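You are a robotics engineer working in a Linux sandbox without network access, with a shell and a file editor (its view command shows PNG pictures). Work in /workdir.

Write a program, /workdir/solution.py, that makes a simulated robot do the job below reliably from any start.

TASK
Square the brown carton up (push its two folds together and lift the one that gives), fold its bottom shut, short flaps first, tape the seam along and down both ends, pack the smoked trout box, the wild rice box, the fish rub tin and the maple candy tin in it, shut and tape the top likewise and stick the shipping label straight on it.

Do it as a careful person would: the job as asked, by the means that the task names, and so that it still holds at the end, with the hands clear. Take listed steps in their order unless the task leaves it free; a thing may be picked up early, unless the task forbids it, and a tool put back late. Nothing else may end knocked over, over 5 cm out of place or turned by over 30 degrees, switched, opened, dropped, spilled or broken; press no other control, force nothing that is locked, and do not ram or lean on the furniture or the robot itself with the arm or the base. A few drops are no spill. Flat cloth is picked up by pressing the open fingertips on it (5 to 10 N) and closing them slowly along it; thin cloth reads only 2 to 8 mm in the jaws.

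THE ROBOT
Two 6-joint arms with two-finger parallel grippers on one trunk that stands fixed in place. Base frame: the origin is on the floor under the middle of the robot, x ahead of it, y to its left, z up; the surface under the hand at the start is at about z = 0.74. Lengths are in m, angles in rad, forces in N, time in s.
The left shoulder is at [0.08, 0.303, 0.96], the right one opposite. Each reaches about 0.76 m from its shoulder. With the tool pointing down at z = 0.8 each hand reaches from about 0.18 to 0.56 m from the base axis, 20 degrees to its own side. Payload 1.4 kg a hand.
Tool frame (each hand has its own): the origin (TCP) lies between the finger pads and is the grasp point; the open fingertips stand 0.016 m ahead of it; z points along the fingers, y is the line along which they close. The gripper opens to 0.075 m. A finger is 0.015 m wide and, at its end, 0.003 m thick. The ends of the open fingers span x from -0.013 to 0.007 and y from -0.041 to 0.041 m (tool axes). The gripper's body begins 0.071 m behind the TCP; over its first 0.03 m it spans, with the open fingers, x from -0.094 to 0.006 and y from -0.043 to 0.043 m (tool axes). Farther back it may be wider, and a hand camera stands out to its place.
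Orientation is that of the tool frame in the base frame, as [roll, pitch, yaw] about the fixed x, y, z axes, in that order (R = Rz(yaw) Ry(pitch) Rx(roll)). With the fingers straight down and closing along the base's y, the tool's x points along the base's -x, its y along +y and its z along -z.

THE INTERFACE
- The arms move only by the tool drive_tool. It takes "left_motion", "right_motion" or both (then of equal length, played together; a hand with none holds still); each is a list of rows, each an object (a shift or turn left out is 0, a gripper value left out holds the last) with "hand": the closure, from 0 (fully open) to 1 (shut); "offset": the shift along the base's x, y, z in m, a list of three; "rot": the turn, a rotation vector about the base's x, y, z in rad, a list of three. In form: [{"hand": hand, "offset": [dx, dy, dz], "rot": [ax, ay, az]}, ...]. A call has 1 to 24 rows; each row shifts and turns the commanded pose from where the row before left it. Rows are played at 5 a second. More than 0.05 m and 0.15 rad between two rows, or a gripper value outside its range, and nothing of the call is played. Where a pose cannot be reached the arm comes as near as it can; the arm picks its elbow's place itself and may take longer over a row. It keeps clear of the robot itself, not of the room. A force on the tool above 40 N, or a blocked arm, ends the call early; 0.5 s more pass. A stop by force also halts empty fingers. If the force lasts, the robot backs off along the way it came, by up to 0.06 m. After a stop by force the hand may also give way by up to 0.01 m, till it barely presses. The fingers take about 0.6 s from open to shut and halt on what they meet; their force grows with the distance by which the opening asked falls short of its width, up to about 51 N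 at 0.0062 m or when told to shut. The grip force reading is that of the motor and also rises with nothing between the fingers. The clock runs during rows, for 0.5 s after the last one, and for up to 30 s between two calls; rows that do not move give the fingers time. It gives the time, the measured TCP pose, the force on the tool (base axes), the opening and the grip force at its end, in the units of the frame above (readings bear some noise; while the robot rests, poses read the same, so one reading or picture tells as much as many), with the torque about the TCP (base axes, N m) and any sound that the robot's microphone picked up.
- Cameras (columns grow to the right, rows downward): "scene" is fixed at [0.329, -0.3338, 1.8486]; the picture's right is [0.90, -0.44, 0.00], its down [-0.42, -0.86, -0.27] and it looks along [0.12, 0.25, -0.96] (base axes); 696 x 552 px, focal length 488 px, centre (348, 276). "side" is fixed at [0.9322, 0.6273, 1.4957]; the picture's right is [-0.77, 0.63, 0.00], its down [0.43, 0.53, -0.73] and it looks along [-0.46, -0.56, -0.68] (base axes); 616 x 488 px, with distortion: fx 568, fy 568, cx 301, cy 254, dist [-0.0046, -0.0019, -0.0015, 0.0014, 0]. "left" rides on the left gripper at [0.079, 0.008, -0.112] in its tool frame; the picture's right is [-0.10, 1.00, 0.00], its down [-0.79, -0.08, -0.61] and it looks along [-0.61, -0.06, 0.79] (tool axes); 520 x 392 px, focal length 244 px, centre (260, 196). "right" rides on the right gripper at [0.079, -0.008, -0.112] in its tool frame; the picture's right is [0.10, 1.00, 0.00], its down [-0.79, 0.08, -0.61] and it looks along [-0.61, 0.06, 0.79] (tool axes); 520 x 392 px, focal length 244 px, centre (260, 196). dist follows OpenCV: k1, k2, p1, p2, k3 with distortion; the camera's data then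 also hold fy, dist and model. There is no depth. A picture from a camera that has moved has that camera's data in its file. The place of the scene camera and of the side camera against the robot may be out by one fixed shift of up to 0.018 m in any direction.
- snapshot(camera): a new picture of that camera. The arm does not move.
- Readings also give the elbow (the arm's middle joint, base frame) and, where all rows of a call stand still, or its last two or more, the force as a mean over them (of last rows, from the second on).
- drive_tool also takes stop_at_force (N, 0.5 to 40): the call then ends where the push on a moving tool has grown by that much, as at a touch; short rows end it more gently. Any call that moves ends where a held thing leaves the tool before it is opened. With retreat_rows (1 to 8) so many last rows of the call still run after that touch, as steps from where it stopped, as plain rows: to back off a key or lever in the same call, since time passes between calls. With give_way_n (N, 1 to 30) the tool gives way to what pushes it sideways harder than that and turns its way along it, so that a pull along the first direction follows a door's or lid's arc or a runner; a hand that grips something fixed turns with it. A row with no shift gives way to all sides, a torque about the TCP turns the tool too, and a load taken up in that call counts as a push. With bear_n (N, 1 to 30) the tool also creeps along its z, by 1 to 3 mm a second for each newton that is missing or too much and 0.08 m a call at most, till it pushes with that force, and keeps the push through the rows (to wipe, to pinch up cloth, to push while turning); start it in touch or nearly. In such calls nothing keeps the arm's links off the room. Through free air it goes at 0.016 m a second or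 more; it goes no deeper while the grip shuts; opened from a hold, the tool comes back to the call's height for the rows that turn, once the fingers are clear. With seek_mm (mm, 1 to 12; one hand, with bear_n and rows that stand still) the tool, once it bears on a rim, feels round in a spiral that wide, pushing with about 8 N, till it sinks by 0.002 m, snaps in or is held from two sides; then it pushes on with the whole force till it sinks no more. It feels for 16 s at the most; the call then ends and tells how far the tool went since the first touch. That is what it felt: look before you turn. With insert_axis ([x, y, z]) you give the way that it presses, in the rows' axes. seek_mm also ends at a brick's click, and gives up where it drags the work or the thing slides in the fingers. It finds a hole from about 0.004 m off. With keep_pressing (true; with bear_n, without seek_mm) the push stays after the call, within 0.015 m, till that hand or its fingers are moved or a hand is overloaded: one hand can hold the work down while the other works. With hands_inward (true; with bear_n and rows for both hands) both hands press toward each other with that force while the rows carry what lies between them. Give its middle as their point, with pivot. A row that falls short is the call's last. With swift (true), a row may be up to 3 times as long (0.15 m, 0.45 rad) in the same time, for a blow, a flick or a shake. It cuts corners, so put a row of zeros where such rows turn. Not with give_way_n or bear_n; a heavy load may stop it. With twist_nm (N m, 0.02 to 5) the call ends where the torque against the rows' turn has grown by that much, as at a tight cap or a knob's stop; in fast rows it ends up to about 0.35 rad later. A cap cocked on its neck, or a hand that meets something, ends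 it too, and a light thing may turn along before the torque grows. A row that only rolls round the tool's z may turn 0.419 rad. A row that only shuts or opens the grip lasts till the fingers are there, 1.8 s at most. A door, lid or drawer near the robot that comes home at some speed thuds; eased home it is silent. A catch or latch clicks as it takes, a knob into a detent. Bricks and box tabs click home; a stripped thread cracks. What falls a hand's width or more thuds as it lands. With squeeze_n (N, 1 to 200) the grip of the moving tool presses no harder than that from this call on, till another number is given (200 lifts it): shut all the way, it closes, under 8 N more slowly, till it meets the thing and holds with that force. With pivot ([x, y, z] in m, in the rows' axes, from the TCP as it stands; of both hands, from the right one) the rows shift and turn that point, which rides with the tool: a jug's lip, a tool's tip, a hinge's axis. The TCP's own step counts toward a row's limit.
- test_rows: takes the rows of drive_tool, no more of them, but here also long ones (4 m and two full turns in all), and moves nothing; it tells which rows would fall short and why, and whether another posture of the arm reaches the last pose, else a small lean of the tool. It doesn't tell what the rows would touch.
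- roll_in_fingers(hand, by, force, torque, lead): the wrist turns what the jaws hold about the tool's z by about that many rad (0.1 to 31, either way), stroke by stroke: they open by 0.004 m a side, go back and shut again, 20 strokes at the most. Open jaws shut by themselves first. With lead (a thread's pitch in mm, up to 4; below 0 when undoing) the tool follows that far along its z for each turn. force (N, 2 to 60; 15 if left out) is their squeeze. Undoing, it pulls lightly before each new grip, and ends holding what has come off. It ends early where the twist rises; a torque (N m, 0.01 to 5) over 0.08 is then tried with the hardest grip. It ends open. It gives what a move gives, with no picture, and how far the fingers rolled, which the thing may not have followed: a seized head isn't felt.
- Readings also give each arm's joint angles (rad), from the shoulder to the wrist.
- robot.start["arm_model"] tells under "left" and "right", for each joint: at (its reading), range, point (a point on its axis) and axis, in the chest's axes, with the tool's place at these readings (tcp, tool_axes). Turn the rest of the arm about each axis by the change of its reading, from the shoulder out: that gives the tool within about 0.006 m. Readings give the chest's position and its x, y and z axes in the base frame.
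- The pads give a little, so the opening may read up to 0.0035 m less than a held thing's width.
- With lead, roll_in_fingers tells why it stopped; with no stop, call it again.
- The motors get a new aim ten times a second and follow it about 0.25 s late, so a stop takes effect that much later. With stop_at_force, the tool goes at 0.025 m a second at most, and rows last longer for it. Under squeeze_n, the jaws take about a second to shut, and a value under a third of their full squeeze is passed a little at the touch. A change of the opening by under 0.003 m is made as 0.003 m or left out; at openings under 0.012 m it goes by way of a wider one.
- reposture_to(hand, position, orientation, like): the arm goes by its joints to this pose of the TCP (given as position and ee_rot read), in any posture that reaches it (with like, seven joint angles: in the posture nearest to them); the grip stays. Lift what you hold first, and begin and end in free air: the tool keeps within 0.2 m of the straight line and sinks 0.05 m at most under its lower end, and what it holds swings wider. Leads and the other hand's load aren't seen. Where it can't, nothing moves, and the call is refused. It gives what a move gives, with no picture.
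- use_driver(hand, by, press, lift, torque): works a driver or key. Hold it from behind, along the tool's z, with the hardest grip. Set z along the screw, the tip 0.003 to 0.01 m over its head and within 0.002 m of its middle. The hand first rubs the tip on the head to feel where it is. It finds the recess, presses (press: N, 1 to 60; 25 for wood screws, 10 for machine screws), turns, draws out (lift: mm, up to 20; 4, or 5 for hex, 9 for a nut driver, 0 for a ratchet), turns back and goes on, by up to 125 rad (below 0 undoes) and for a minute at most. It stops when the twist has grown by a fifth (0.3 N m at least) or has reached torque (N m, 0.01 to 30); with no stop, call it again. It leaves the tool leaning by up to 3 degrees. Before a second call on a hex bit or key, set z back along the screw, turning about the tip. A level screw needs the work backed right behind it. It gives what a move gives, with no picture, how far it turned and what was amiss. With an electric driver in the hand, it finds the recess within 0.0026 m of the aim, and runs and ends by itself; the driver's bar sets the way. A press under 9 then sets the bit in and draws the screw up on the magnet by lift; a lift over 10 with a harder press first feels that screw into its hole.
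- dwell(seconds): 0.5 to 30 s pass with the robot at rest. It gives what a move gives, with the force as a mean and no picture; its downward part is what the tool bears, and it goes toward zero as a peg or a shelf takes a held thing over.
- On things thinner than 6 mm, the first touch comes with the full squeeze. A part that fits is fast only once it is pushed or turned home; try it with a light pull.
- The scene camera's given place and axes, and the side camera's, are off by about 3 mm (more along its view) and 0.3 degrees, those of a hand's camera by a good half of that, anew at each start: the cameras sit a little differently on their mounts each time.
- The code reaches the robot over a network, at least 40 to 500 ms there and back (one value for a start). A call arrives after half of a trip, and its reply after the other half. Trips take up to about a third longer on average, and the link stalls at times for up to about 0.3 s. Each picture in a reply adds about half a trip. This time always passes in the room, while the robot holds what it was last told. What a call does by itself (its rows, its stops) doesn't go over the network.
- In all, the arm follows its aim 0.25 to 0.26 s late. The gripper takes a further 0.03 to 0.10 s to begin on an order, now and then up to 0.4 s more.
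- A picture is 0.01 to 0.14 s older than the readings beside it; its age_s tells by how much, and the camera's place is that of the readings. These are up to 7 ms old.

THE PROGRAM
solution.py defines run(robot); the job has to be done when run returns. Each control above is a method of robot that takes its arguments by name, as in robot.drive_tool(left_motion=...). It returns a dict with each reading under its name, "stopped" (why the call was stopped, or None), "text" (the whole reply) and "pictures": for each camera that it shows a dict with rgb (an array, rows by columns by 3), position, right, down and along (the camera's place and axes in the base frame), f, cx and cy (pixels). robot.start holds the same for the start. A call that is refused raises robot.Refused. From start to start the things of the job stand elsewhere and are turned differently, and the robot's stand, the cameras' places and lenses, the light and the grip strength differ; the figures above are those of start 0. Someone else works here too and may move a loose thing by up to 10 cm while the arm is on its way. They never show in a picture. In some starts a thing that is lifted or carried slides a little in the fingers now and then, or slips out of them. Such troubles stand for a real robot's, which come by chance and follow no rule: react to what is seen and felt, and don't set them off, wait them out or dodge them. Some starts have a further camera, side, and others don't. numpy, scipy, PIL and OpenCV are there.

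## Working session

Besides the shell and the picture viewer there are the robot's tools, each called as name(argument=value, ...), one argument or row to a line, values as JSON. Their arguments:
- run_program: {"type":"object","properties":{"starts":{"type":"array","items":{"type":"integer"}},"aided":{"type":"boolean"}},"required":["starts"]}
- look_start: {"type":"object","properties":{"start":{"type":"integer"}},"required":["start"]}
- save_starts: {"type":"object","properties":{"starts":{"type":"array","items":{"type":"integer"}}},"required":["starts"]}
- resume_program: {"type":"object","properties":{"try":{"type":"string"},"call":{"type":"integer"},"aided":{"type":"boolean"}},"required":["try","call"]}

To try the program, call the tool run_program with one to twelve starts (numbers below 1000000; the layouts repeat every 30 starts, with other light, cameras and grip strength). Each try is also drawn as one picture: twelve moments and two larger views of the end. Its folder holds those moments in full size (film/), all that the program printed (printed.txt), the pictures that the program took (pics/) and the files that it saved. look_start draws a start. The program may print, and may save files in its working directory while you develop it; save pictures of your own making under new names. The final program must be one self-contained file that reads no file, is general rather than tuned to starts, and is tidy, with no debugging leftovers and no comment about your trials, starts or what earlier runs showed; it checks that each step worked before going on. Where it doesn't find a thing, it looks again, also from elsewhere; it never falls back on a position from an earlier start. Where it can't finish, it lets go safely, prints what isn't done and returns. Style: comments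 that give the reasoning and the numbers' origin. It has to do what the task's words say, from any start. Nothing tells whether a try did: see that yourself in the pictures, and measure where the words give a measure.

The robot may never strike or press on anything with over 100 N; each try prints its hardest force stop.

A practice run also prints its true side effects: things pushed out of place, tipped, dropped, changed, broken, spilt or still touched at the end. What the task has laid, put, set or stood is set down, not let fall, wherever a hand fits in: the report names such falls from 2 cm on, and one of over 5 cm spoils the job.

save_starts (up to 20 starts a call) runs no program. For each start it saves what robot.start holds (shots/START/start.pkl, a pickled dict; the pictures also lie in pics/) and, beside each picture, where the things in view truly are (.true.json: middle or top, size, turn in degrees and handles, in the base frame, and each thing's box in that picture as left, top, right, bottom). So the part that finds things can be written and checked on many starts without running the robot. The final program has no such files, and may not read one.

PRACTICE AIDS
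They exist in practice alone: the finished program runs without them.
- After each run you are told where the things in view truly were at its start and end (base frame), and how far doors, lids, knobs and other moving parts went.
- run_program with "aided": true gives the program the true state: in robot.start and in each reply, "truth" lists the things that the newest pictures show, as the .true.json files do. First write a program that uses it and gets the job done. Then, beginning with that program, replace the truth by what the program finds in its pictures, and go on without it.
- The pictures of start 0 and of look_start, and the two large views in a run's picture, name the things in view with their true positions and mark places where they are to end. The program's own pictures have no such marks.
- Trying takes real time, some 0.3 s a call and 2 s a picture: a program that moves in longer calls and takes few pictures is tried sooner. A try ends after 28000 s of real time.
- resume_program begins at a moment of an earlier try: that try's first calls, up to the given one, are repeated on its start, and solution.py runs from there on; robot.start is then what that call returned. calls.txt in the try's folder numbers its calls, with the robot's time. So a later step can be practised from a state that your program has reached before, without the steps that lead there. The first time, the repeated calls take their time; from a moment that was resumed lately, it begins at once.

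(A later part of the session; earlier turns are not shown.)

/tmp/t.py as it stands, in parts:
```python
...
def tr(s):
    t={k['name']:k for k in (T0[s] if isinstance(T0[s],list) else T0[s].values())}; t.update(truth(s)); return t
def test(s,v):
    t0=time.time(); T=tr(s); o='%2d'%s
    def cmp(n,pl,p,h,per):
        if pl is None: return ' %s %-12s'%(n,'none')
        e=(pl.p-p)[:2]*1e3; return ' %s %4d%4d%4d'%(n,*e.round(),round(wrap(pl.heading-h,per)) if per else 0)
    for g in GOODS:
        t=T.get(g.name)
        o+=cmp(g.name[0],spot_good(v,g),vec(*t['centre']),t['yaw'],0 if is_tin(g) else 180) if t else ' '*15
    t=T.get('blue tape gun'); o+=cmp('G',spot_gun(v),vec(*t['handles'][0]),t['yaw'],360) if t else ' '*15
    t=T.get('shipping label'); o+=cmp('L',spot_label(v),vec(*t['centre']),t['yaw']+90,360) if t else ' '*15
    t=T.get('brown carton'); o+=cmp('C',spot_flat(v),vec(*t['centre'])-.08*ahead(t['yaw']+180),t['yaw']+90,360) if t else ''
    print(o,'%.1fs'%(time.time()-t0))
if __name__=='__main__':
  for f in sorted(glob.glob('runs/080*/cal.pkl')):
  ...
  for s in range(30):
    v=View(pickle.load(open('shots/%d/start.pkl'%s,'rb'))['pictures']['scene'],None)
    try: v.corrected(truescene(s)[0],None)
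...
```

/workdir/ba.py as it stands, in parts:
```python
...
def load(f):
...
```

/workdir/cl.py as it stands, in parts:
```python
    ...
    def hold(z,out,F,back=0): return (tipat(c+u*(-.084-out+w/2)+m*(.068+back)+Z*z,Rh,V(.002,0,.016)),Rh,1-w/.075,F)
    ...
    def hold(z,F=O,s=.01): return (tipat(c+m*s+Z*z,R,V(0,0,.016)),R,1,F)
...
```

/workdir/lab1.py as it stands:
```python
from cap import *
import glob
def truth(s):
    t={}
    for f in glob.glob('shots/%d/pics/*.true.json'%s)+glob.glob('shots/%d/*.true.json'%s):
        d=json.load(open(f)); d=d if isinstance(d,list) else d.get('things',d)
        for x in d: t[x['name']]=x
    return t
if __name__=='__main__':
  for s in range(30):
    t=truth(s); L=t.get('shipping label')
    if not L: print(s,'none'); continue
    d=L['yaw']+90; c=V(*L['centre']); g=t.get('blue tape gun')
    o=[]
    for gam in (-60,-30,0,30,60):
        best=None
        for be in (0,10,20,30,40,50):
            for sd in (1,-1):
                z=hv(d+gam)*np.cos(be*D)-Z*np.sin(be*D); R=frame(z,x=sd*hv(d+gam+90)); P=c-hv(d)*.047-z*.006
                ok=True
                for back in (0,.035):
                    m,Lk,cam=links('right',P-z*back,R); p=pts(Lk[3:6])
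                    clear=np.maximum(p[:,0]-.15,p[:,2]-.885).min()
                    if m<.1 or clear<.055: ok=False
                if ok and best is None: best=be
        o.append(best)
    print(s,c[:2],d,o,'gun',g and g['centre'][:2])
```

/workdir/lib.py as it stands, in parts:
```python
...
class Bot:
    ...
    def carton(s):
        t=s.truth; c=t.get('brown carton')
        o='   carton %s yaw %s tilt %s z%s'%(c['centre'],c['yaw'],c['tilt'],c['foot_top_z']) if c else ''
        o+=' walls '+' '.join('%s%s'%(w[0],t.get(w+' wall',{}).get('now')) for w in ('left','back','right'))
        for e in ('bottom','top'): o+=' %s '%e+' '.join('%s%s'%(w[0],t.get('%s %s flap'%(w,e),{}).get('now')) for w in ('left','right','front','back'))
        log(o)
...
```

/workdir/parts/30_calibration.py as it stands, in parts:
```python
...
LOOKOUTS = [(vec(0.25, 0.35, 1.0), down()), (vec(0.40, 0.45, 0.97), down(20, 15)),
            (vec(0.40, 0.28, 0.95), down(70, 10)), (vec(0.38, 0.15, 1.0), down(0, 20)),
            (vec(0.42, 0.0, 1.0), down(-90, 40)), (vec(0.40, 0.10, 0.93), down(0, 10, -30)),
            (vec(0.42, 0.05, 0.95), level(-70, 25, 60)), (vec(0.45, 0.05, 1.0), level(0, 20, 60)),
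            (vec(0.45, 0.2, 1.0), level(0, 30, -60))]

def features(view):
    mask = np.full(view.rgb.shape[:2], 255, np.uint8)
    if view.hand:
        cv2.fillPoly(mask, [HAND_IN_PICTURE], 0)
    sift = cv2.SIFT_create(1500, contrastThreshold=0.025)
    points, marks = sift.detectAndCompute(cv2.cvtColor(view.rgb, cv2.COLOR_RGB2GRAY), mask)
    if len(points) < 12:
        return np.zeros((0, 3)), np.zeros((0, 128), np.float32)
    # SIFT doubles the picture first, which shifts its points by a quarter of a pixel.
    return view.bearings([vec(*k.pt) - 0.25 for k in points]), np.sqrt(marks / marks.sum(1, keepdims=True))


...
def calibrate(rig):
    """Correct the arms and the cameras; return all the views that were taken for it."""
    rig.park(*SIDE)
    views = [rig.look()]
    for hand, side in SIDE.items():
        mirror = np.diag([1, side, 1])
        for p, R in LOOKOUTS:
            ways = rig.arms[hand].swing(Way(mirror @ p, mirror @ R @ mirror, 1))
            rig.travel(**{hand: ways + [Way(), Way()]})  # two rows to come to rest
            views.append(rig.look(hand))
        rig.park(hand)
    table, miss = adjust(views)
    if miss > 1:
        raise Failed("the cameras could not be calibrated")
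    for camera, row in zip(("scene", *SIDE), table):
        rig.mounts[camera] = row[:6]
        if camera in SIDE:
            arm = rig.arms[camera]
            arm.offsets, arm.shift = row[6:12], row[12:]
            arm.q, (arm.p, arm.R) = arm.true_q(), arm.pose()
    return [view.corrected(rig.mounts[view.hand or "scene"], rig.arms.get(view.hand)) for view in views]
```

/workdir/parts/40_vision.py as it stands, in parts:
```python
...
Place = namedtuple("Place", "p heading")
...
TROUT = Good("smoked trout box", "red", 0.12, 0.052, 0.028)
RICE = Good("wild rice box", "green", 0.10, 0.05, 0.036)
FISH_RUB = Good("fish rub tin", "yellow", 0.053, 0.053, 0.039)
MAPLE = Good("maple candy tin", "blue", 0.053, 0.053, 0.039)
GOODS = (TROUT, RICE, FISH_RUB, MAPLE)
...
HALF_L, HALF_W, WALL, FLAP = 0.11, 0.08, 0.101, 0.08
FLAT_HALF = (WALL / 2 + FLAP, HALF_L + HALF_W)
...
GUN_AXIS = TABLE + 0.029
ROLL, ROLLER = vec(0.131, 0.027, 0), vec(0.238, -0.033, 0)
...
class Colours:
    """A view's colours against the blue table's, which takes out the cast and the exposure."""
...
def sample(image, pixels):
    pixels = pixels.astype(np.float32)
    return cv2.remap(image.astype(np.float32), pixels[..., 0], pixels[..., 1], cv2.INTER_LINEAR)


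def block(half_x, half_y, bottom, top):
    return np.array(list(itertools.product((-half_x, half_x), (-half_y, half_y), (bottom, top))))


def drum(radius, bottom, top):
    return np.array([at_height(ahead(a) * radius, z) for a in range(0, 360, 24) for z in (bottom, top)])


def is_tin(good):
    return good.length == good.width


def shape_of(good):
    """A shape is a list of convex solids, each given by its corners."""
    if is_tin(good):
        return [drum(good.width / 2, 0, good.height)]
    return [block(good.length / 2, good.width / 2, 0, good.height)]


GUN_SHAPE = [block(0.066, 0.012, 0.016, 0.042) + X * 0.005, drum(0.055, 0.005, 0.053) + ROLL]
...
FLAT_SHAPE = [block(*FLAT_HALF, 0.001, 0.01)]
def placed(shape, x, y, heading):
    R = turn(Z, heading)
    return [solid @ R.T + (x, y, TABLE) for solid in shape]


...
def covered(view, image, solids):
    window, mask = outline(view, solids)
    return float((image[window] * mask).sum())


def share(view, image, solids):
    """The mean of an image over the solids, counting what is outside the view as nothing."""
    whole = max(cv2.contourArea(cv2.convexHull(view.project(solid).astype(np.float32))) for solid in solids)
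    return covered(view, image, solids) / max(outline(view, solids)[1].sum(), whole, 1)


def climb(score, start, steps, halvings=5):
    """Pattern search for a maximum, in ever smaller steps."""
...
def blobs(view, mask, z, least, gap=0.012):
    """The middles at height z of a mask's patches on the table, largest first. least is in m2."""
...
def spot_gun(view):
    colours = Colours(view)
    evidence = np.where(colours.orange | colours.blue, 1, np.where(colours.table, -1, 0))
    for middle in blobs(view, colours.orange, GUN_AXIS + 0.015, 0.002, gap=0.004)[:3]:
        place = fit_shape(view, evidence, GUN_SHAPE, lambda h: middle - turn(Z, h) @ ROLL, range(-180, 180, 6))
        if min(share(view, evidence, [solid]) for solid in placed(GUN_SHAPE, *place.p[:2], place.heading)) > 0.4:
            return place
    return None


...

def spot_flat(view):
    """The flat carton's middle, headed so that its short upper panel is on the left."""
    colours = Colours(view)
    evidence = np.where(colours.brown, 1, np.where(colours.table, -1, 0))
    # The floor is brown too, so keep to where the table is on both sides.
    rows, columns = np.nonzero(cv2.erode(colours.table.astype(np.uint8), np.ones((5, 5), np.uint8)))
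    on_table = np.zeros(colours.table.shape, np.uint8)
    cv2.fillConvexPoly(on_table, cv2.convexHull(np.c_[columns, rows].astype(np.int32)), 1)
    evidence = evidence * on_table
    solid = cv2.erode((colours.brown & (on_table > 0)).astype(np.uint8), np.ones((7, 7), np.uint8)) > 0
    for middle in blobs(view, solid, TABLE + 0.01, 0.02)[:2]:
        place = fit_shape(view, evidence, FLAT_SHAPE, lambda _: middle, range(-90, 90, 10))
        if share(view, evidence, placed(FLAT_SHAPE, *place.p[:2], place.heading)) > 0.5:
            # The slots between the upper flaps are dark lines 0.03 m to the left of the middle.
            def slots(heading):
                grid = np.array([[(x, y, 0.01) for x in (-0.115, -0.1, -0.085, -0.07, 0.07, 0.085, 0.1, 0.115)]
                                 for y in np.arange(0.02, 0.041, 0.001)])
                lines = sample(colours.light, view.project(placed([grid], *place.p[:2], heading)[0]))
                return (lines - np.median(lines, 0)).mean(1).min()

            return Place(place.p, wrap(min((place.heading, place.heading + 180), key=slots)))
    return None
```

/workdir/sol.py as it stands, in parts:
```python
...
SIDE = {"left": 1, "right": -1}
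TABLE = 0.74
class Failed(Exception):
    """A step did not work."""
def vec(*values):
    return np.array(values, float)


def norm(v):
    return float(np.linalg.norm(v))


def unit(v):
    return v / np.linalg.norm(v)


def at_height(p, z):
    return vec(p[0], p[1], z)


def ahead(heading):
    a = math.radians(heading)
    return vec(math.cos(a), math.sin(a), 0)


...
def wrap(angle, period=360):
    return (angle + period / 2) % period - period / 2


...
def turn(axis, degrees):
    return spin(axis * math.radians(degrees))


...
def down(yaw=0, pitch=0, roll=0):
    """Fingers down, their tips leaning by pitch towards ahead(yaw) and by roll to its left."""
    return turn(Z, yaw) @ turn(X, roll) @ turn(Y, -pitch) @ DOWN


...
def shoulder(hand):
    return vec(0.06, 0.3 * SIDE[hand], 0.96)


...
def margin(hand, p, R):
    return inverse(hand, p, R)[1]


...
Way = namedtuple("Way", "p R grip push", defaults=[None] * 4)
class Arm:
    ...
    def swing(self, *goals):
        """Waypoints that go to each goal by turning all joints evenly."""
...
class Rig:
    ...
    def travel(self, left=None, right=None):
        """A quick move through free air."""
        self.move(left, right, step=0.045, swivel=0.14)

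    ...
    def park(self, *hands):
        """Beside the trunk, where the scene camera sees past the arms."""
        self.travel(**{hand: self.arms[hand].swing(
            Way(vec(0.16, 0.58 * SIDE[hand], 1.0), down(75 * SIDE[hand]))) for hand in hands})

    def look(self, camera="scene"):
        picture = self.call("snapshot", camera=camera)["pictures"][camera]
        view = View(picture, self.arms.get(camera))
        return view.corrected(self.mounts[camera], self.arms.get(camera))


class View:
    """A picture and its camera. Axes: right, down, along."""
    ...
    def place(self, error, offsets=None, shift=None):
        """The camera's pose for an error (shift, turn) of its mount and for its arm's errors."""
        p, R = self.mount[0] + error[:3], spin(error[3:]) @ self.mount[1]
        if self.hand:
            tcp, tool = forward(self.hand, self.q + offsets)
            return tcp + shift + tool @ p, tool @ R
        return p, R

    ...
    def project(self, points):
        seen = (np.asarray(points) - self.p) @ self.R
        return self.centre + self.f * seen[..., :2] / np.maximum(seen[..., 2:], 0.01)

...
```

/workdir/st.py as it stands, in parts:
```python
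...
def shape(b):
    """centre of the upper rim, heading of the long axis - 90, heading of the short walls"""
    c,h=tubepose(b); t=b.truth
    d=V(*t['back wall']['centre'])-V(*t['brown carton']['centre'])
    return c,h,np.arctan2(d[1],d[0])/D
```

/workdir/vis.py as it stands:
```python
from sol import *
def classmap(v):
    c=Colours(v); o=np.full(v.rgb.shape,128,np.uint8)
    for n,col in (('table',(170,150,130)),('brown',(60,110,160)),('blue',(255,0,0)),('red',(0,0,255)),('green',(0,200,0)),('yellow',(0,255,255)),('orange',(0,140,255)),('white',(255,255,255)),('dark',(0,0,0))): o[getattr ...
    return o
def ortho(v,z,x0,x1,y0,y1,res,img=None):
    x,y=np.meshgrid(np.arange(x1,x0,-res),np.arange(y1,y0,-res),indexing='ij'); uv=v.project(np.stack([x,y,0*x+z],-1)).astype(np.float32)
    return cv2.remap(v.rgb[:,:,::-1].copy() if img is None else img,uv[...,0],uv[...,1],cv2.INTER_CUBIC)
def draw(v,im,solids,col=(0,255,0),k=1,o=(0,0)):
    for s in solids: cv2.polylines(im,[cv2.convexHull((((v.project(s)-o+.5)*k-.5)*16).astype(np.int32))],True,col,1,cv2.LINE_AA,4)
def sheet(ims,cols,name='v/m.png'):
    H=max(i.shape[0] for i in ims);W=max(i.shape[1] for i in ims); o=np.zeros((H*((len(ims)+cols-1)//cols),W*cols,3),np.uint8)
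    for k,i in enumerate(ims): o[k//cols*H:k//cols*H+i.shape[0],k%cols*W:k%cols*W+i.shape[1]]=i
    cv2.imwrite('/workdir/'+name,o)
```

```bash
cd /workdir; python3 - <<'E'
p='parts/40_vision.py'; s=open(p).read()
s=s.replace("""        if min(share(view, evidence, [solid]) for solid in placed(GUN_SHAPE, *place.p[:2], place.heading)) > 0.4:
""","""        handle, roll = placed(GUN_SHAPE, *place.p[:2], place.heading)
        if share(view, colours.blue, [handle]) > 0.3 and share(view, evidence, [roll]) > 0.4:
""")
open(p,'w').write(s)
E
cat > /tmp/g.py <<'E'
import sys; sys.path.insert(0,'/tmp')
from t import *
CAM=vec(.087,0,-.122)
for s in range(30):
    T=tr(s); o=''
    for g in GOODS:
        t=T.get(g.name)
        if not t: continue
        c=vec(*t['centre'][:2],TABLE+g.height-.004); best=None
        for hand in SIDE:
          for yaw in (range(-120,121,10) if is_tin(g) else [t['yaw']+a+b for a in (0,180) for b in (0,-15,15,-25,25)]):
            for pitch in range(0,61,5):
                for roll in (0,-10,10,-20,20):
                    R=down(yaw,pitch,roll); p=c-ahead(yaw)*(.005 if is_tin(g) else .025)
                    if (p+R@CAM)[2]<.762 or margin(hand,p,R)<.03: continue
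                    off=0 if is_tin(g) else abs(wrap(yaw-t['yaw'],180)); cost=pitch*.3+abs(roll)*2+off*2+(100 if hand=='right' else 0)
                    if best is None or cost<best[0]: best=(cost,hand[0],round(wrap(yaw)),pitch,roll,off)
        if best is None or best[0]>=12: o+=' %s (%.2f,%.2f) r%.2f y%d %s;'%(g.name[:5],*c[:2],norm((c-shoulder('left'))[:2]),t['yaw'],best and best[1:])
    if o: print(s,o)
E
./mk; ./py /tmp/g.py
```

```text
9  wild  (0.68,0.39) r0.62 y-89 ('l', 66, 55, 0, 25.0);
14  fish  (0.71,0.18) r0.66 y-95 ('l', -30, 45, 0, 0); maple (0.69,0.02) r0.69 y142 ('l', -40, 55, 0, 0);
28  fish  (0.71,0.16) r0.67 y-100 ('l', -20, 45, 0, 0);
```

```bash
cd /workdir; cat > parts/45_carton_vision.py <<'E'
def carton_evidence(view):
    """Card in any light counts for the carton and bare table against it; the rest may hide either."""
    colours = Colours(view)
    card = (colours.warm > 0.62) & ~colours.red & ~colours.yellow
    return np.where(colours.table, -1.0, card * table_in_view(view, colours))


def lying_tube(slant):
    """Squared up and still lying; slant is the short walls' angle from the table."""
    foot = block(FLAT_HALF[0], HALF_L + 0.002, 0, 0)
    return [np.vstack([foot, foot + turn(X, -slant) @ Y * -2 * HALF_W + Z * 0.004])]


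def standing(rim, angles, skew=0.0):
    """The walls up to the rim, and the near, far, right and left flaps, folded in by angles."""
    sides = ((-X, HALF_W, HALF_L), (X, HALF_W, HALF_L), (-Y, HALF_L, HALF_W), (Y, HALF_L, HALF_W))
    solids = []
    for (out, distance, half), angle in zip(sides, angles):
        hinge = out * (distance + 0.001) + np.outer((-half, half), np.cross(Z, out)) + Z * (rim - TABLE)
        a = math.radians(angle)
        solids.append(np.vstack([hinge, hinge * (1, 1, 0)]))
        solids.append(np.vstack([hinge, hinge + FLAP * (Z * math.cos(a) - out * math.sin(a))]))
    if rim < TABLE + WALL + FLAP / 2:  # upright, it has its bottom
        solids.append(block(HALF_W, HALF_L, 0, 0.008))
    return [solid + np.outer(solid[:, 0], Y) * math.radians(skew) for solid in solids]


def shut(top):
    return [block(HALF_W + 0.002, HALF_L + 0.002, 0, top - TABLE)]


def fit_carton(view, shape, guess, extras=(), spreads=(), reach=0.12):
    """Fit shape(*extras) near the guess. Each extra may stray by about its spread.

    Returns the place, the extras, and the share of the outline that is card less that which is table.
    """
    evidence = cv2.GaussianBlur(carton_evidence(view).astype(np.float32), (0, 0), 1.0)
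    pixel = norm(view.p - guess.p) / view.f

    def score(x):
        strain = (((x[3:] - np.array(extras)) / spreads) ** 2).sum() if extras else 0
        return covered(view, evidence, placed(shape(*x[3:]), *x[:3])) * pixel ** 2 - 2e-5 * strain

    shifts = np.arange(-reach, reach + 0.001, 0.03)
    starts = [vec(guess.p[0] + dx, guess.p[1] + dy, guess.heading, *extras) for dx in shifts for dy in shifts]
    x, _ = climb(score, max(starts, key=score), (0.012, 0.012, 6, *spreads), halvings=6)
    return Place(vec(*x[:2], TABLE), x[2]), x[3:], share(view, evidence, placed(shape(*x[3:]), *x[:3]))


def find(rig, what, spot, hand):
    """Look from above; failing that, with the arm out of the way, then with its own camera."""
    found = spot(rig.look())
    if not found:
        rig.park(hand)
        found = spot(rig.look())
    for p, R in LOOKOUTS[:4]:
        if not found:
            rig.travel(**{hand: rig.arms[hand].swing(lookout(hand, p, R)) + [Way(), Way()]})
            found = spot(rig.look(hand))
    if not found:
        raise Failed(f"the {what} is nowhere to be seen")
    return found


def same_place(a, b, period=180):
    return a and b and norm(a.p - b.p) < 0.015 and (not period or abs(wrap(a.heading - b.heading, period)) < 10)


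E
cat > parts/50_room.py <<'E'
# ---------------------------------------------------------------- room on the table

CELL = 0.005
GRID = np.stack(np.meshgrid(np.arange(0.1, 0.9, CELL), np.arange(-0.85, 0.85, CELL), TABLE, indexing="ij"), -1)[:, :, 0]

# Where the carton is worked on: the places at which both arms reach all that each step needs.
FLAT_AT = Place(vec(0.42, 0.02, TABLE), 0)
STAND_AT = Place(vec(0.42, 0.02, TABLE), 0)
SHUT_AT = Place(vec(0.45, -0.105, TABLE), 5)
TURNED_AT = Place(vec(0.41, -0.05, TABLE), 4)
PACK_AT = Place(vec(0.40, 0.02, TABLE), 0)
GOODS_FROM_Y = 0.29  # to the right of this the left hand works low over the table
PLATE_EDGE = 0.16  # the robot's own base plate ends at x = 0.15

GUN_PLAN = GUN_SHAPE + [np.vstack([drum(0.018, 0, 0) + ROLLER, block(0.03, 0.035, 0, 0) + (0.09, 0.02, 0)])]
# Discs (x, y, radius) that cover the gun and the open fingers at its handle, and the hand above them.
GUN_DISCS = [(-0.05, 0, 0.014), (-0.02, 0, 0.014), (0.035, 0.028, 0.014), (0.035, -0.028, 0.014),
             (0.06, 0.03, 0.02), (*ROLL[:2], 0.056), (0.2, -0.01, 0.028), (*ROLLER[:2], 0.018)]
GUN_HAND_DISCS = [(-0.01, 0, 0.055), (0.05, 0, 0.05), (0.137, 0, 0.02), (-0.06, 0, 0.02)]


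def put(shape, place):
    return placed(shape, *place.p[:2], place.heading)


def cells(points):
    return np.clip(np.round((points - GRID[0, 0])[..., :2] / CELL).astype(int), 0, np.subtract(GRID.shape[:2], 1))


def footprint(solids):
    mask = np.zeros(GRID.shape[:2], np.uint8)
    for solid in solids:
        cv2.fillConvexPoly(mask, cv2.convexHull(cells(solid)[:, ::-1].astype(np.int32)), 1)
    return mask > 0


def gaps_to(mask):
    """Each cell's distance from a mask; below zero inside it."""
    return (ndimage.distance_transform_edt(~mask) - ndimage.distance_transform_edt(mask)) * CELL


def room(gaps, p, heading, discs):
    """The least gap that discs leave when placed at p, or at each of many points p."""
    R = turn(Z, heading)
    return np.min([gaps[tuple(np.moveaxis(cells(p + R @ vec(x, y, 0)), -1, 0))] - r for x, y, r in discs], 0)


class Bench:
    """The table's extent, what stands fixed on it, and where the loose things were last seen."""

    def __init__(self, views, flat, gun, goods):
        self.flat, self.gun, self.goods = flat, gun, goods
        self.gun_home = gun
        votes = 0
        for view in views:
            # From afar a hand camera would take the blue wall behind the table's edge for table.
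            near = np.linalg.norm(GRID - view.p, axis=-1) < 0.6
            votes += sample(Colours(view).table, view.project(GRID)) * (near if view.hand else 2)
        bare = ndimage.binary_opening(votes >= 2, iterations=2)
        patches, _ = ndimage.label(bare)
        top = footprint([GRID[patches == np.argmax(np.bincount(patches[bare]))]])
        loose = footprint(put(FLAT_SHAPE, flat) + put(GUN_PLAN, gun) + self.solids_of_goods())
        self.fixed = ndimage.binary_opening(top & ~bare & (gaps_to(loose) > 0.025), iterations=3)
        self.inside = gaps_to(~top)

    def solids_of_goods(self, but=None):
        return [put(shape_of(good), place)[0] for good, place in self.goods.items() if good is not but]

    def gaps(self, solids):
        return gaps_to(self.fixed | footprint(solids))

    def flat_moves(self):
        """The slides that take the flat carton to its place: (from, to, heading of the two hands).

        The hands stay left and right of it, within 50 degrees, so a large turn goes in parts.
        """
        place, moves = self.flat, []
        while not moves or abs(place.heading) > 1e-6:
            hands = wrap(place.heading, 90)
            heading = wrap(place.heading + np.clip(-place.heading, -50 - hands, 50 - hands))
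            p = FLAT_AT.p
            if abs(heading) > 1e-6:  # keep its corners' circle clear, and its middle on the table
                choices = FLAT_AT.p + np.outer(np.arange(-0.1, 0.06, 0.01), X)
                spare = np.minimum(room(self.gaps([]), choices, 0, [(0, 0, math.hypot(*FLAT_HALF))]),
                                   room(self.inside, choices, 0, [(0, 0, 0.12)]))
                p = choices[np.argmax(spare)]
            moves.append((place, Place(p, heading), hands))
            place = moves[-1][1]
        return moves

    def flat_sweep(self):
        """What the flat carton, and the fingers at its edges, pass over on those slides."""
        solids = []
        for start, end, hands in self.flat_moves():
            half = half_between_hands(start, hands)
            for f in np.linspace(0, 1, 9):
                p, change = start.p + (end.p - start.p) * f, wrap(end.heading - start.heading) * f
                solids += put(FLAT_SHAPE, Place(p, start.heading + change))
                solids += put([block(0.04, half + 0.045, 0, 0)], Place(p, hands + change))
        return solids

    def gun_stand(self):
        """Where to lay the gun so that it is out of the way and can be held from either end.

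        Taping needs the hand turned half round from how it first reaches the gun. The wrist has
        both turns only when the gun lies across the arm.
        """
        at_work = put(shut(TABLE), SHUT_AT)
        low, high = self.gaps(self.flat_sweep() + at_work), gaps_to(footprint(at_work))
        high = np.minimum(high, GRID[..., 0] - PLATE_EDGE + 0.015)
        points = GRID[:90:2, 20:160:2].reshape(-1, 3)
        choices = []
        for heading in range(-120, -39, 5):
            spare = np.min([room(low, points, heading, GUN_DISCS),
                            room(high, points, heading, GUN_HAND_DISCS) - 0.005,
                            room(self.inside, points, heading, [(*ROLL[:2], 0.02), (*ROLLER[:2], -0.01)])], 0)
            # More than 25 mm of room gains nothing; then nearer to the seam's start is better.
            merit = np.minimum(spare, 0.025) - 0.02 * np.linalg.norm(points - (0.27, -0.25, TABLE), axis=1)
            choices += [(m, Place(p, heading)) for m, p in zip(merit, points) if m > -0.01]
        for _, place in sorted(choices, key=lambda choice: -choice[0]):
            holds = [gun_hold(place, taping) for taping in (False, True)]
            if min(margin("right", p + Z * lift, R) for p, R in holds for lift in (0, 0.1)) > 0.08:
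                return place
        raise Failed("there is no room to lay the gun ready")


def half_between_hands(flat, hands):
    """From the flat carton's middle to the edges that hands of this heading push on."""
    return FLAT_HALF[1] if abs(wrap(flat.heading - hands, 180)) < 45 else FLAT_HALF[0]


def gun_hold(place, taping, pitch=12):
    """The tool on the gun's handle, as near to the heavy roll as the fingers' shape allows."""
    p = at_height(place.p, GUN_AXIS + 0.002)
    if taping:
        return p + ahead(place.heading) * TAPING_GRIP, down(place.heading + 180)
    return p + ahead(place.heading) * 0.03, down(place.heading, pitch)


TAPING_GRIP = 0.055

# How a good is held: the tool's yaw against the good's heading, its pitch, and how far the TCP is
# short of the good's middle and under its top.
Hold = namedtuple("Hold", "yaw pitch short sink")
CAMERA = vec(0.087, 0, -0.122)  # its housing, a ball of 0.017 m

# In the carton the camera's stalk rests over a flap's edge, so the TCP gets no lower than 0.802.
# The goods are therefore held by their very top, and the boxes by their near end, far end down.
PACKING_HOLDS = {TROUT: (12, 0.04, -0.005), RICE: (0, 0.035, -0.001), FISH_RUB: (4, 0, -0.005), MAPLE: (4, 0, -0.005)}


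def holds_of(good, place, packing):
    """The ways to hold a good, each with a cost for being less sure."""
    if is_tin(good):
        yaws = [(yaw - place.heading, abs(yaw) / 30) for yaw in range(-90, 91, 10)]
    else:  # closing on a box turns it into line
        yaws = [(end + off, abs(off)) for end in (0, 180) for off in ([0] if packing else (0, -12, 12, -25, 25, -35, 35))]
    if packing:
        return [(Hold(yaw, *PACKING_HOLDS[good]), cost) for yaw, cost in yaws]
    return [(Hold(yaw, pitch, short, 0.004), cost + pitch / 4 + short * 200) for yaw, cost in yaws
            for pitch in range(0, 59, 4) for short in ([0] if is_tin(good) else (0, 0.015, 0.03))]


def tool_on(good, place, hold):
    yaw = place.heading + hold.yaw
    return at_height(place.p - ahead(place.heading + round(hold.yaw / 180) * 180) * hold.short,
                     TABLE + good.height - hold.sink), down(yaw, hold.pitch)


def room_for_hold(gaps, good, place, hold):
    """The least gap around the open fingers and a low camera; -1 if out of the arm's reach."""
    p, R = tool_on(good, place, hold)
    camera = p + R @ CAMERA
    if margin("left", p, R) < 0.04 or camera[2] < TABLE + 0.022 or camera[0] < PLATE_EDGE + 0.02:
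        return -1
    discs = [(x, y, 0.008) for x in (-0.01, 0.015) for y in (-0.042, 0.042)]
    if camera[2] < TABLE + 0.065:
        discs.append((-norm((camera - p)[:2]), 0, 0.02))
    return room(gaps, p, place.heading + hold.yaw, discs)


def best_hold(bench, good, place, packing):
    gaps = bench.gaps(bench.solids_of_goods(but=good))
    rated = [(min(spare, 0.01) * 1000 - cost, hold) for hold, cost in holds_of(good, place, packing)
             for spare in [room_for_hold(gaps, good, place, hold)] if spare > (0.002 if packing else -0.006)]
    return max(rated, key=lambda pair: pair[0])[1] if rated else None


def discs_of(good):
    reach = (good.length - good.width) / 2
    return [(x, 0, good.width * (0.5 if is_tin(good) else 0.6)) for x in (-reach, 0, reach)]


def spot_for(bench, good, hold, keep_out):
    """A free place, beyond keep_out, that this hold reaches and from which the good can be packed."""
    others = bench.gaps(bench.solids_of_goods(but=good))
    zone = np.minimum(keep_out, bench.inside)
    points = GRID[::2, ::2].reshape(-1, 3)
    points = points[np.linalg.norm((points - shoulder("left"))[:, :2], axis=1) < 0.5]
    choices = []
    for heading in (0, 30, -30, 60):
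        # 25 mm beside a good leave room for an open finger.
        spare = np.minimum(room(zone, points, heading, discs_of(good)) + 0.02, room(others, points, heading, discs_of(good)))
        merit = np.minimum(spare, 0.04) - 0.02 * np.linalg.norm(points - (0.4, 0.36, TABLE), axis=1) - abs(heading) * 2e-5
        choices += [(m, Place(p, heading)) for m, s, p in zip(merit, spare, points) if s > 0.025]
    for _, place in sorted(choices, key=lambda choice: -choice[0]):
        holds = (hold._replace(yaw=0), Hold(0, *PACKING_HOLDS[good]))
        # With 15 mm of reach to spare, as it will not come down just there.
        farther = Place(place.p + unit(at_height(place.p - shoulder("left"), 0)) * 0.015, place.heading)
        if min(room_for_hold(others, good, at, h) for h in holds for at in (place, farther)) > 0.003:
            return place
    raise Failed(f"there is no room to set the {good.name} aside")


E
python3 - <<'E'
p='/workdir/parts/40_vision.py'; s=open(p).read()
a=s.index("    # The floor is brown too"); b=s.index("    for middle in blobs(view, solid")
s=s[:a]+"""    solid = cv2.erode(card.astype(np.uint8), np.ones((7, 7), np.uint8)) > 0
"""+s[b:]
s=s.replace("""    evidence = np.where(colours.brown, 1, np.where(colours.table, -1, 0))
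    solid""","""    card = colours.brown & table_in_view(view, colours)
    evidence = np.where(colours.table, -1, card)
    solid""")
s=s.replace("def spot_flat(view):",'''def table_in_view(view, colours):
    """The pixels that have the table behind them. The floor around it is as brown as the carton."""
    mask = np.zeros(colours.table.shape, np.uint8)
    patches, count = ndimage.label(colours.table)
    if count:
        sizes = np.bincount(patches[colours.table])
        rows, columns = np.nonzero(sizes[patches] > 0.05 * sizes.max())
        cv2.fillConvexPoly(mask, cv2.convexHull(np.c_[columns, rows].astype(np.int32)), 1)
    return mask > 0


def spot_flat(view):''')
open(p,'w').write(s)
p='/workdir/parts/30_calibration.py'; s=open(p).read()
s=s.replace('''def features(view):''','''def lookout(hand, p, R):
    mirror = np.diag([1, SIDE[hand], 1])
    return Way(mirror @ p, mirror @ R @ mirror, 1)


def features(view):''')
s=s.replace('''    for hand, side in SIDE.items():
        mirror = np.diag([1, side, 1])
        for p, R in LOOKOUTS:
            ways = rig.arms[hand].swing(Way(mirror @ p, mirror @ R @ mirror, 1))
''','''    for hand in SIDE:
        for p, R in LOOKOUTS:
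            ways = rig.arms[hand].swing(lookout(hand, p, R))
''')
open(p,'w').write(s)
E
./mk; mv /tmp/t.py tv.py; cat > tp.py <<'E'
# offline test of the planners on the true layouts
from tv import *
from vis import *
def bench(s):
    T=tr(s); v=View(pickle.load(open('shots/%d/start.pkl'%s,'rb'))['pictures']['scene'],None)
    P=lambda k,a=0:Place(at_height(T[k]['centre'],TABLE),T[k]['yaw']+a)
    b=Bench.__new__(Bench); f=spot_flat(v)
    if 'brown carton' in T: c=P('brown carton',90); f=Place(c.p-.08*ahead(c.heading+90),wrap(c.heading))
    g=T.get('blue tape gun'); b.flat=f; b.gun=b.gun_home=Place(at_height(g['handles'][0],TABLE),g['yaw']) if g else None
    b.goods={g:P(g.name) for g in GOODS if g.name in T}
    c=Colours(v); tb=sample(c.table,v.project(GRID))>.5; e=np.nonzero(tb.mean(1)>.12)[0].min(); top=(GRID[...,0]>=GRID[e,0,0])&(abs(GRID[...,1])<.72); b.inside=gaps_to(~top)
    L=P('shipping label',90) if 'shipping label' in T else Place(vec(.55,-.52,TABLE),0)
    lf=(sample(c.warm,v.project(GRID))>.38)&(sample(c.light,v.project(GRID))>.3)&(GRID[...,0]>.55)&(abs(GRID[...,1])<.2); lf=footprint([GRID[ndimage.binary_opening(lf&~(gaps_to(footprint(put(FLAT_SHAPE,f)))<.02),iterations=1)]])
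    b.fixed=footprint(put([block(.06,.062,0,0)+X*.026,block(.057,.038,0,0)],L))|lf
    return b,L
def show(b,extra,s):
    im=np.full(GRID.shape,255,np.uint8); im[b.inside<0]=200; im[footprint(b.flat_sweep())]=(200,230,240); im[footprint(put(FLAT_SHAPE,b.flat))]=(110,160,200); im[b.fixed]=60
    for so,col in extra: im[footprint(so)]=col
    im=im[::-1,::-1].copy(); cv2.putText(im,str(s),(3,14),0,.5,(0,0,255),1); return im
if __name__=='__main__':
  ims=[]
  for s in range(30):
    b,L=bench(s); t0=time.time(); ex=[(b.solids_of_goods(),(190,190,255))]; o=''
    try:
        g=b.gun_stand(); ex.append((put(GUN_PLAN,g),(255,100,0))); o+='gun %s %d room %.3f'%(g.p[:2].round(2),g.heading,room(b.gaps(b.flat_sweep()+put(shut(TABLE),SHUT_AT)),g.p,g.heading,GUN_DISCS))
    except Failed as e: o+=str(e)
    keep=np.minimum(gaps_to(footprint(b.flat_sweep()))-.01,GRID[...,1]-GOODS_FROM_Y)
    for _ in range(8):
        todo=[g for g,p in b.goods.items() if room(keep,p.p,p.heading,discs_of(g))<0 or not best_hold(b,g,p,True)]
        if not todo: break
        for g in todo:
            h=best_hold(b,g,b.goods[g],False)
            if h: break
        else: o+=' STUCK %s'%[g.name for g in todo]; break
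        try: b.goods[g]=spot_for(b,g,h,keep); o+=' %s(p%d%s)'%(g.name[:4],h.pitch,'' if is_tin(g) else ' y%d'%wrap(h.yaw,180))
        except Failed as e: o+=str(e); break
    ex.append((b.solids_of_goods(),(0,0,200))); ims.append(show(b,ex,s)); print(s,o,'%.1fs'%(time.time()-t0))
  sheet(ims,5)
E
./py tp.py
```

```text
0 gun [ 0.26 -0.24] -85 room 0.026 smok(p0 y0) mapl(p0) 1.1s
1 gun [ 0.25 -0.28] -65 room 0.031 smok(p0 y0) wild(p0 y0) fish(p8) mapl(p0) 0.8s
2 gun [ 0.27 -0.25] -80 room 0.028 smok(p0 y0) fish(p0) mapl(p16) 0.9s
3 gun [ 0.27 -0.25] -85 room 0.025 fish(p0) 0.3s
4 gun [ 0.27 -0.25] -80 room 0.028 wild(p24 y0) fish(p32) 0.4s
5 gun [ 0.23 -0.18] -80 room 0.027 smok(p0 y0) wild(p0 y0) fish(p0) mapl(p0) 0.7s
6 gun [ 0.24 -0.21] -80 room 0.028 wild(p0 y0) 0.4s
7 gun [ 0.26 -0.25] -85 room 0.029 wild(p20 y0) fish(p0) mapl(p0) 0.6s
8 gun [ 0.46 -0.37] -80 room 0.026 wild(p0 y0) fish(p0) mapl(p4) 1.0s
9 gun [ 0.25 -0.22] -65 room 0.022 wild(p48 y-35) fish(p0) 0.9s
10 gun [ 0.53 -0.33] -75 room 0.030 wild(p0 y0) fish(p16) mapl(p24) 0.6s
11 gun [ 0.27 -0.33] -80 room 0.015 smok(p0 y0) wild(p0 y0) fish(p32) mapl(p24) 1.0s
12 gun [ 0.26 -0.25] -85 room 0.026 wild(p20 y0) mapl(p0) 0.5s
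13 gun [ 0.23 -0.19] -90 room 0.026 smok(p0 y0) mapl(p0) 0.5s
14 gun [ 0.29 -0.28] -65 room 0.027 smok(p0 y0) wild(p0 y0) fish(p56) STUCK ['maple candy tin'] 0.7s
15 gun [ 0.27 -0.25] -85 room 0.025 smok(p0 y0) mapl(p0) 0.9s
16 gun [ 0.53 -0.33] -80 room 0.026 smok(p0 y0) wild(p0 y0) 0.7s
17 gun [ 0.27 -0.25] -80 room 0.026 smok(p0 y0) wild(p0 y0) fish(p24) mapl(p20) 1.1s
18 gun [ 0.27 -0.25] -80 room 0.028 smok(p0 y0) wild(p0 y0) fish(p0) mapl(p0) 0.7s
19 gun [ 0.27 -0.27] -95 room 0.031 fish(p0) 0.4s
20 gun [ 0.25 -0.23] -80 room 0.025 smok(p0 y0) mapl(p0) 0.4s
21 gun [ 0.25 -0.2 ] -65 room 0.026 wild(p20 y0) fish(p32) 0.5s
22 gun [ 0.24 -0.34] -90 room 0.026 0.3s
23 gun [ 0.24 -0.18] -80 room 0.026 wild(p0 y0) mapl(p16) 0.8s
24 gun [ 0.23 -0.24] -80 room 0.023 smok(p0 y0) wild(p4 y0) fish(p24) mapl(p0) 0.9s
25 gun [ 0.24 -0.25] -65 room 0.026 smok(p0 y0) wild(p0 y0) mapl(p24) 0.7s
26 gun [ 0.27 -0.25] -80 room 0.028 fish(p0) mapl(p0) 0.6s
27 gun [ 0.27 -0.25] -80 room 0.028 smok(p0 y0) wild(p36 y0) fish(p20) 0.6s
28 gun [ 0.27 -0.29] -70 room 0.029 smok(p0 y0) wild(p0 y0) fish(p48) mapl(p0) 1.1s
29 gun [ 0.29 -0.25] -60 room 0.029 mapl(p32) 0.6s
```

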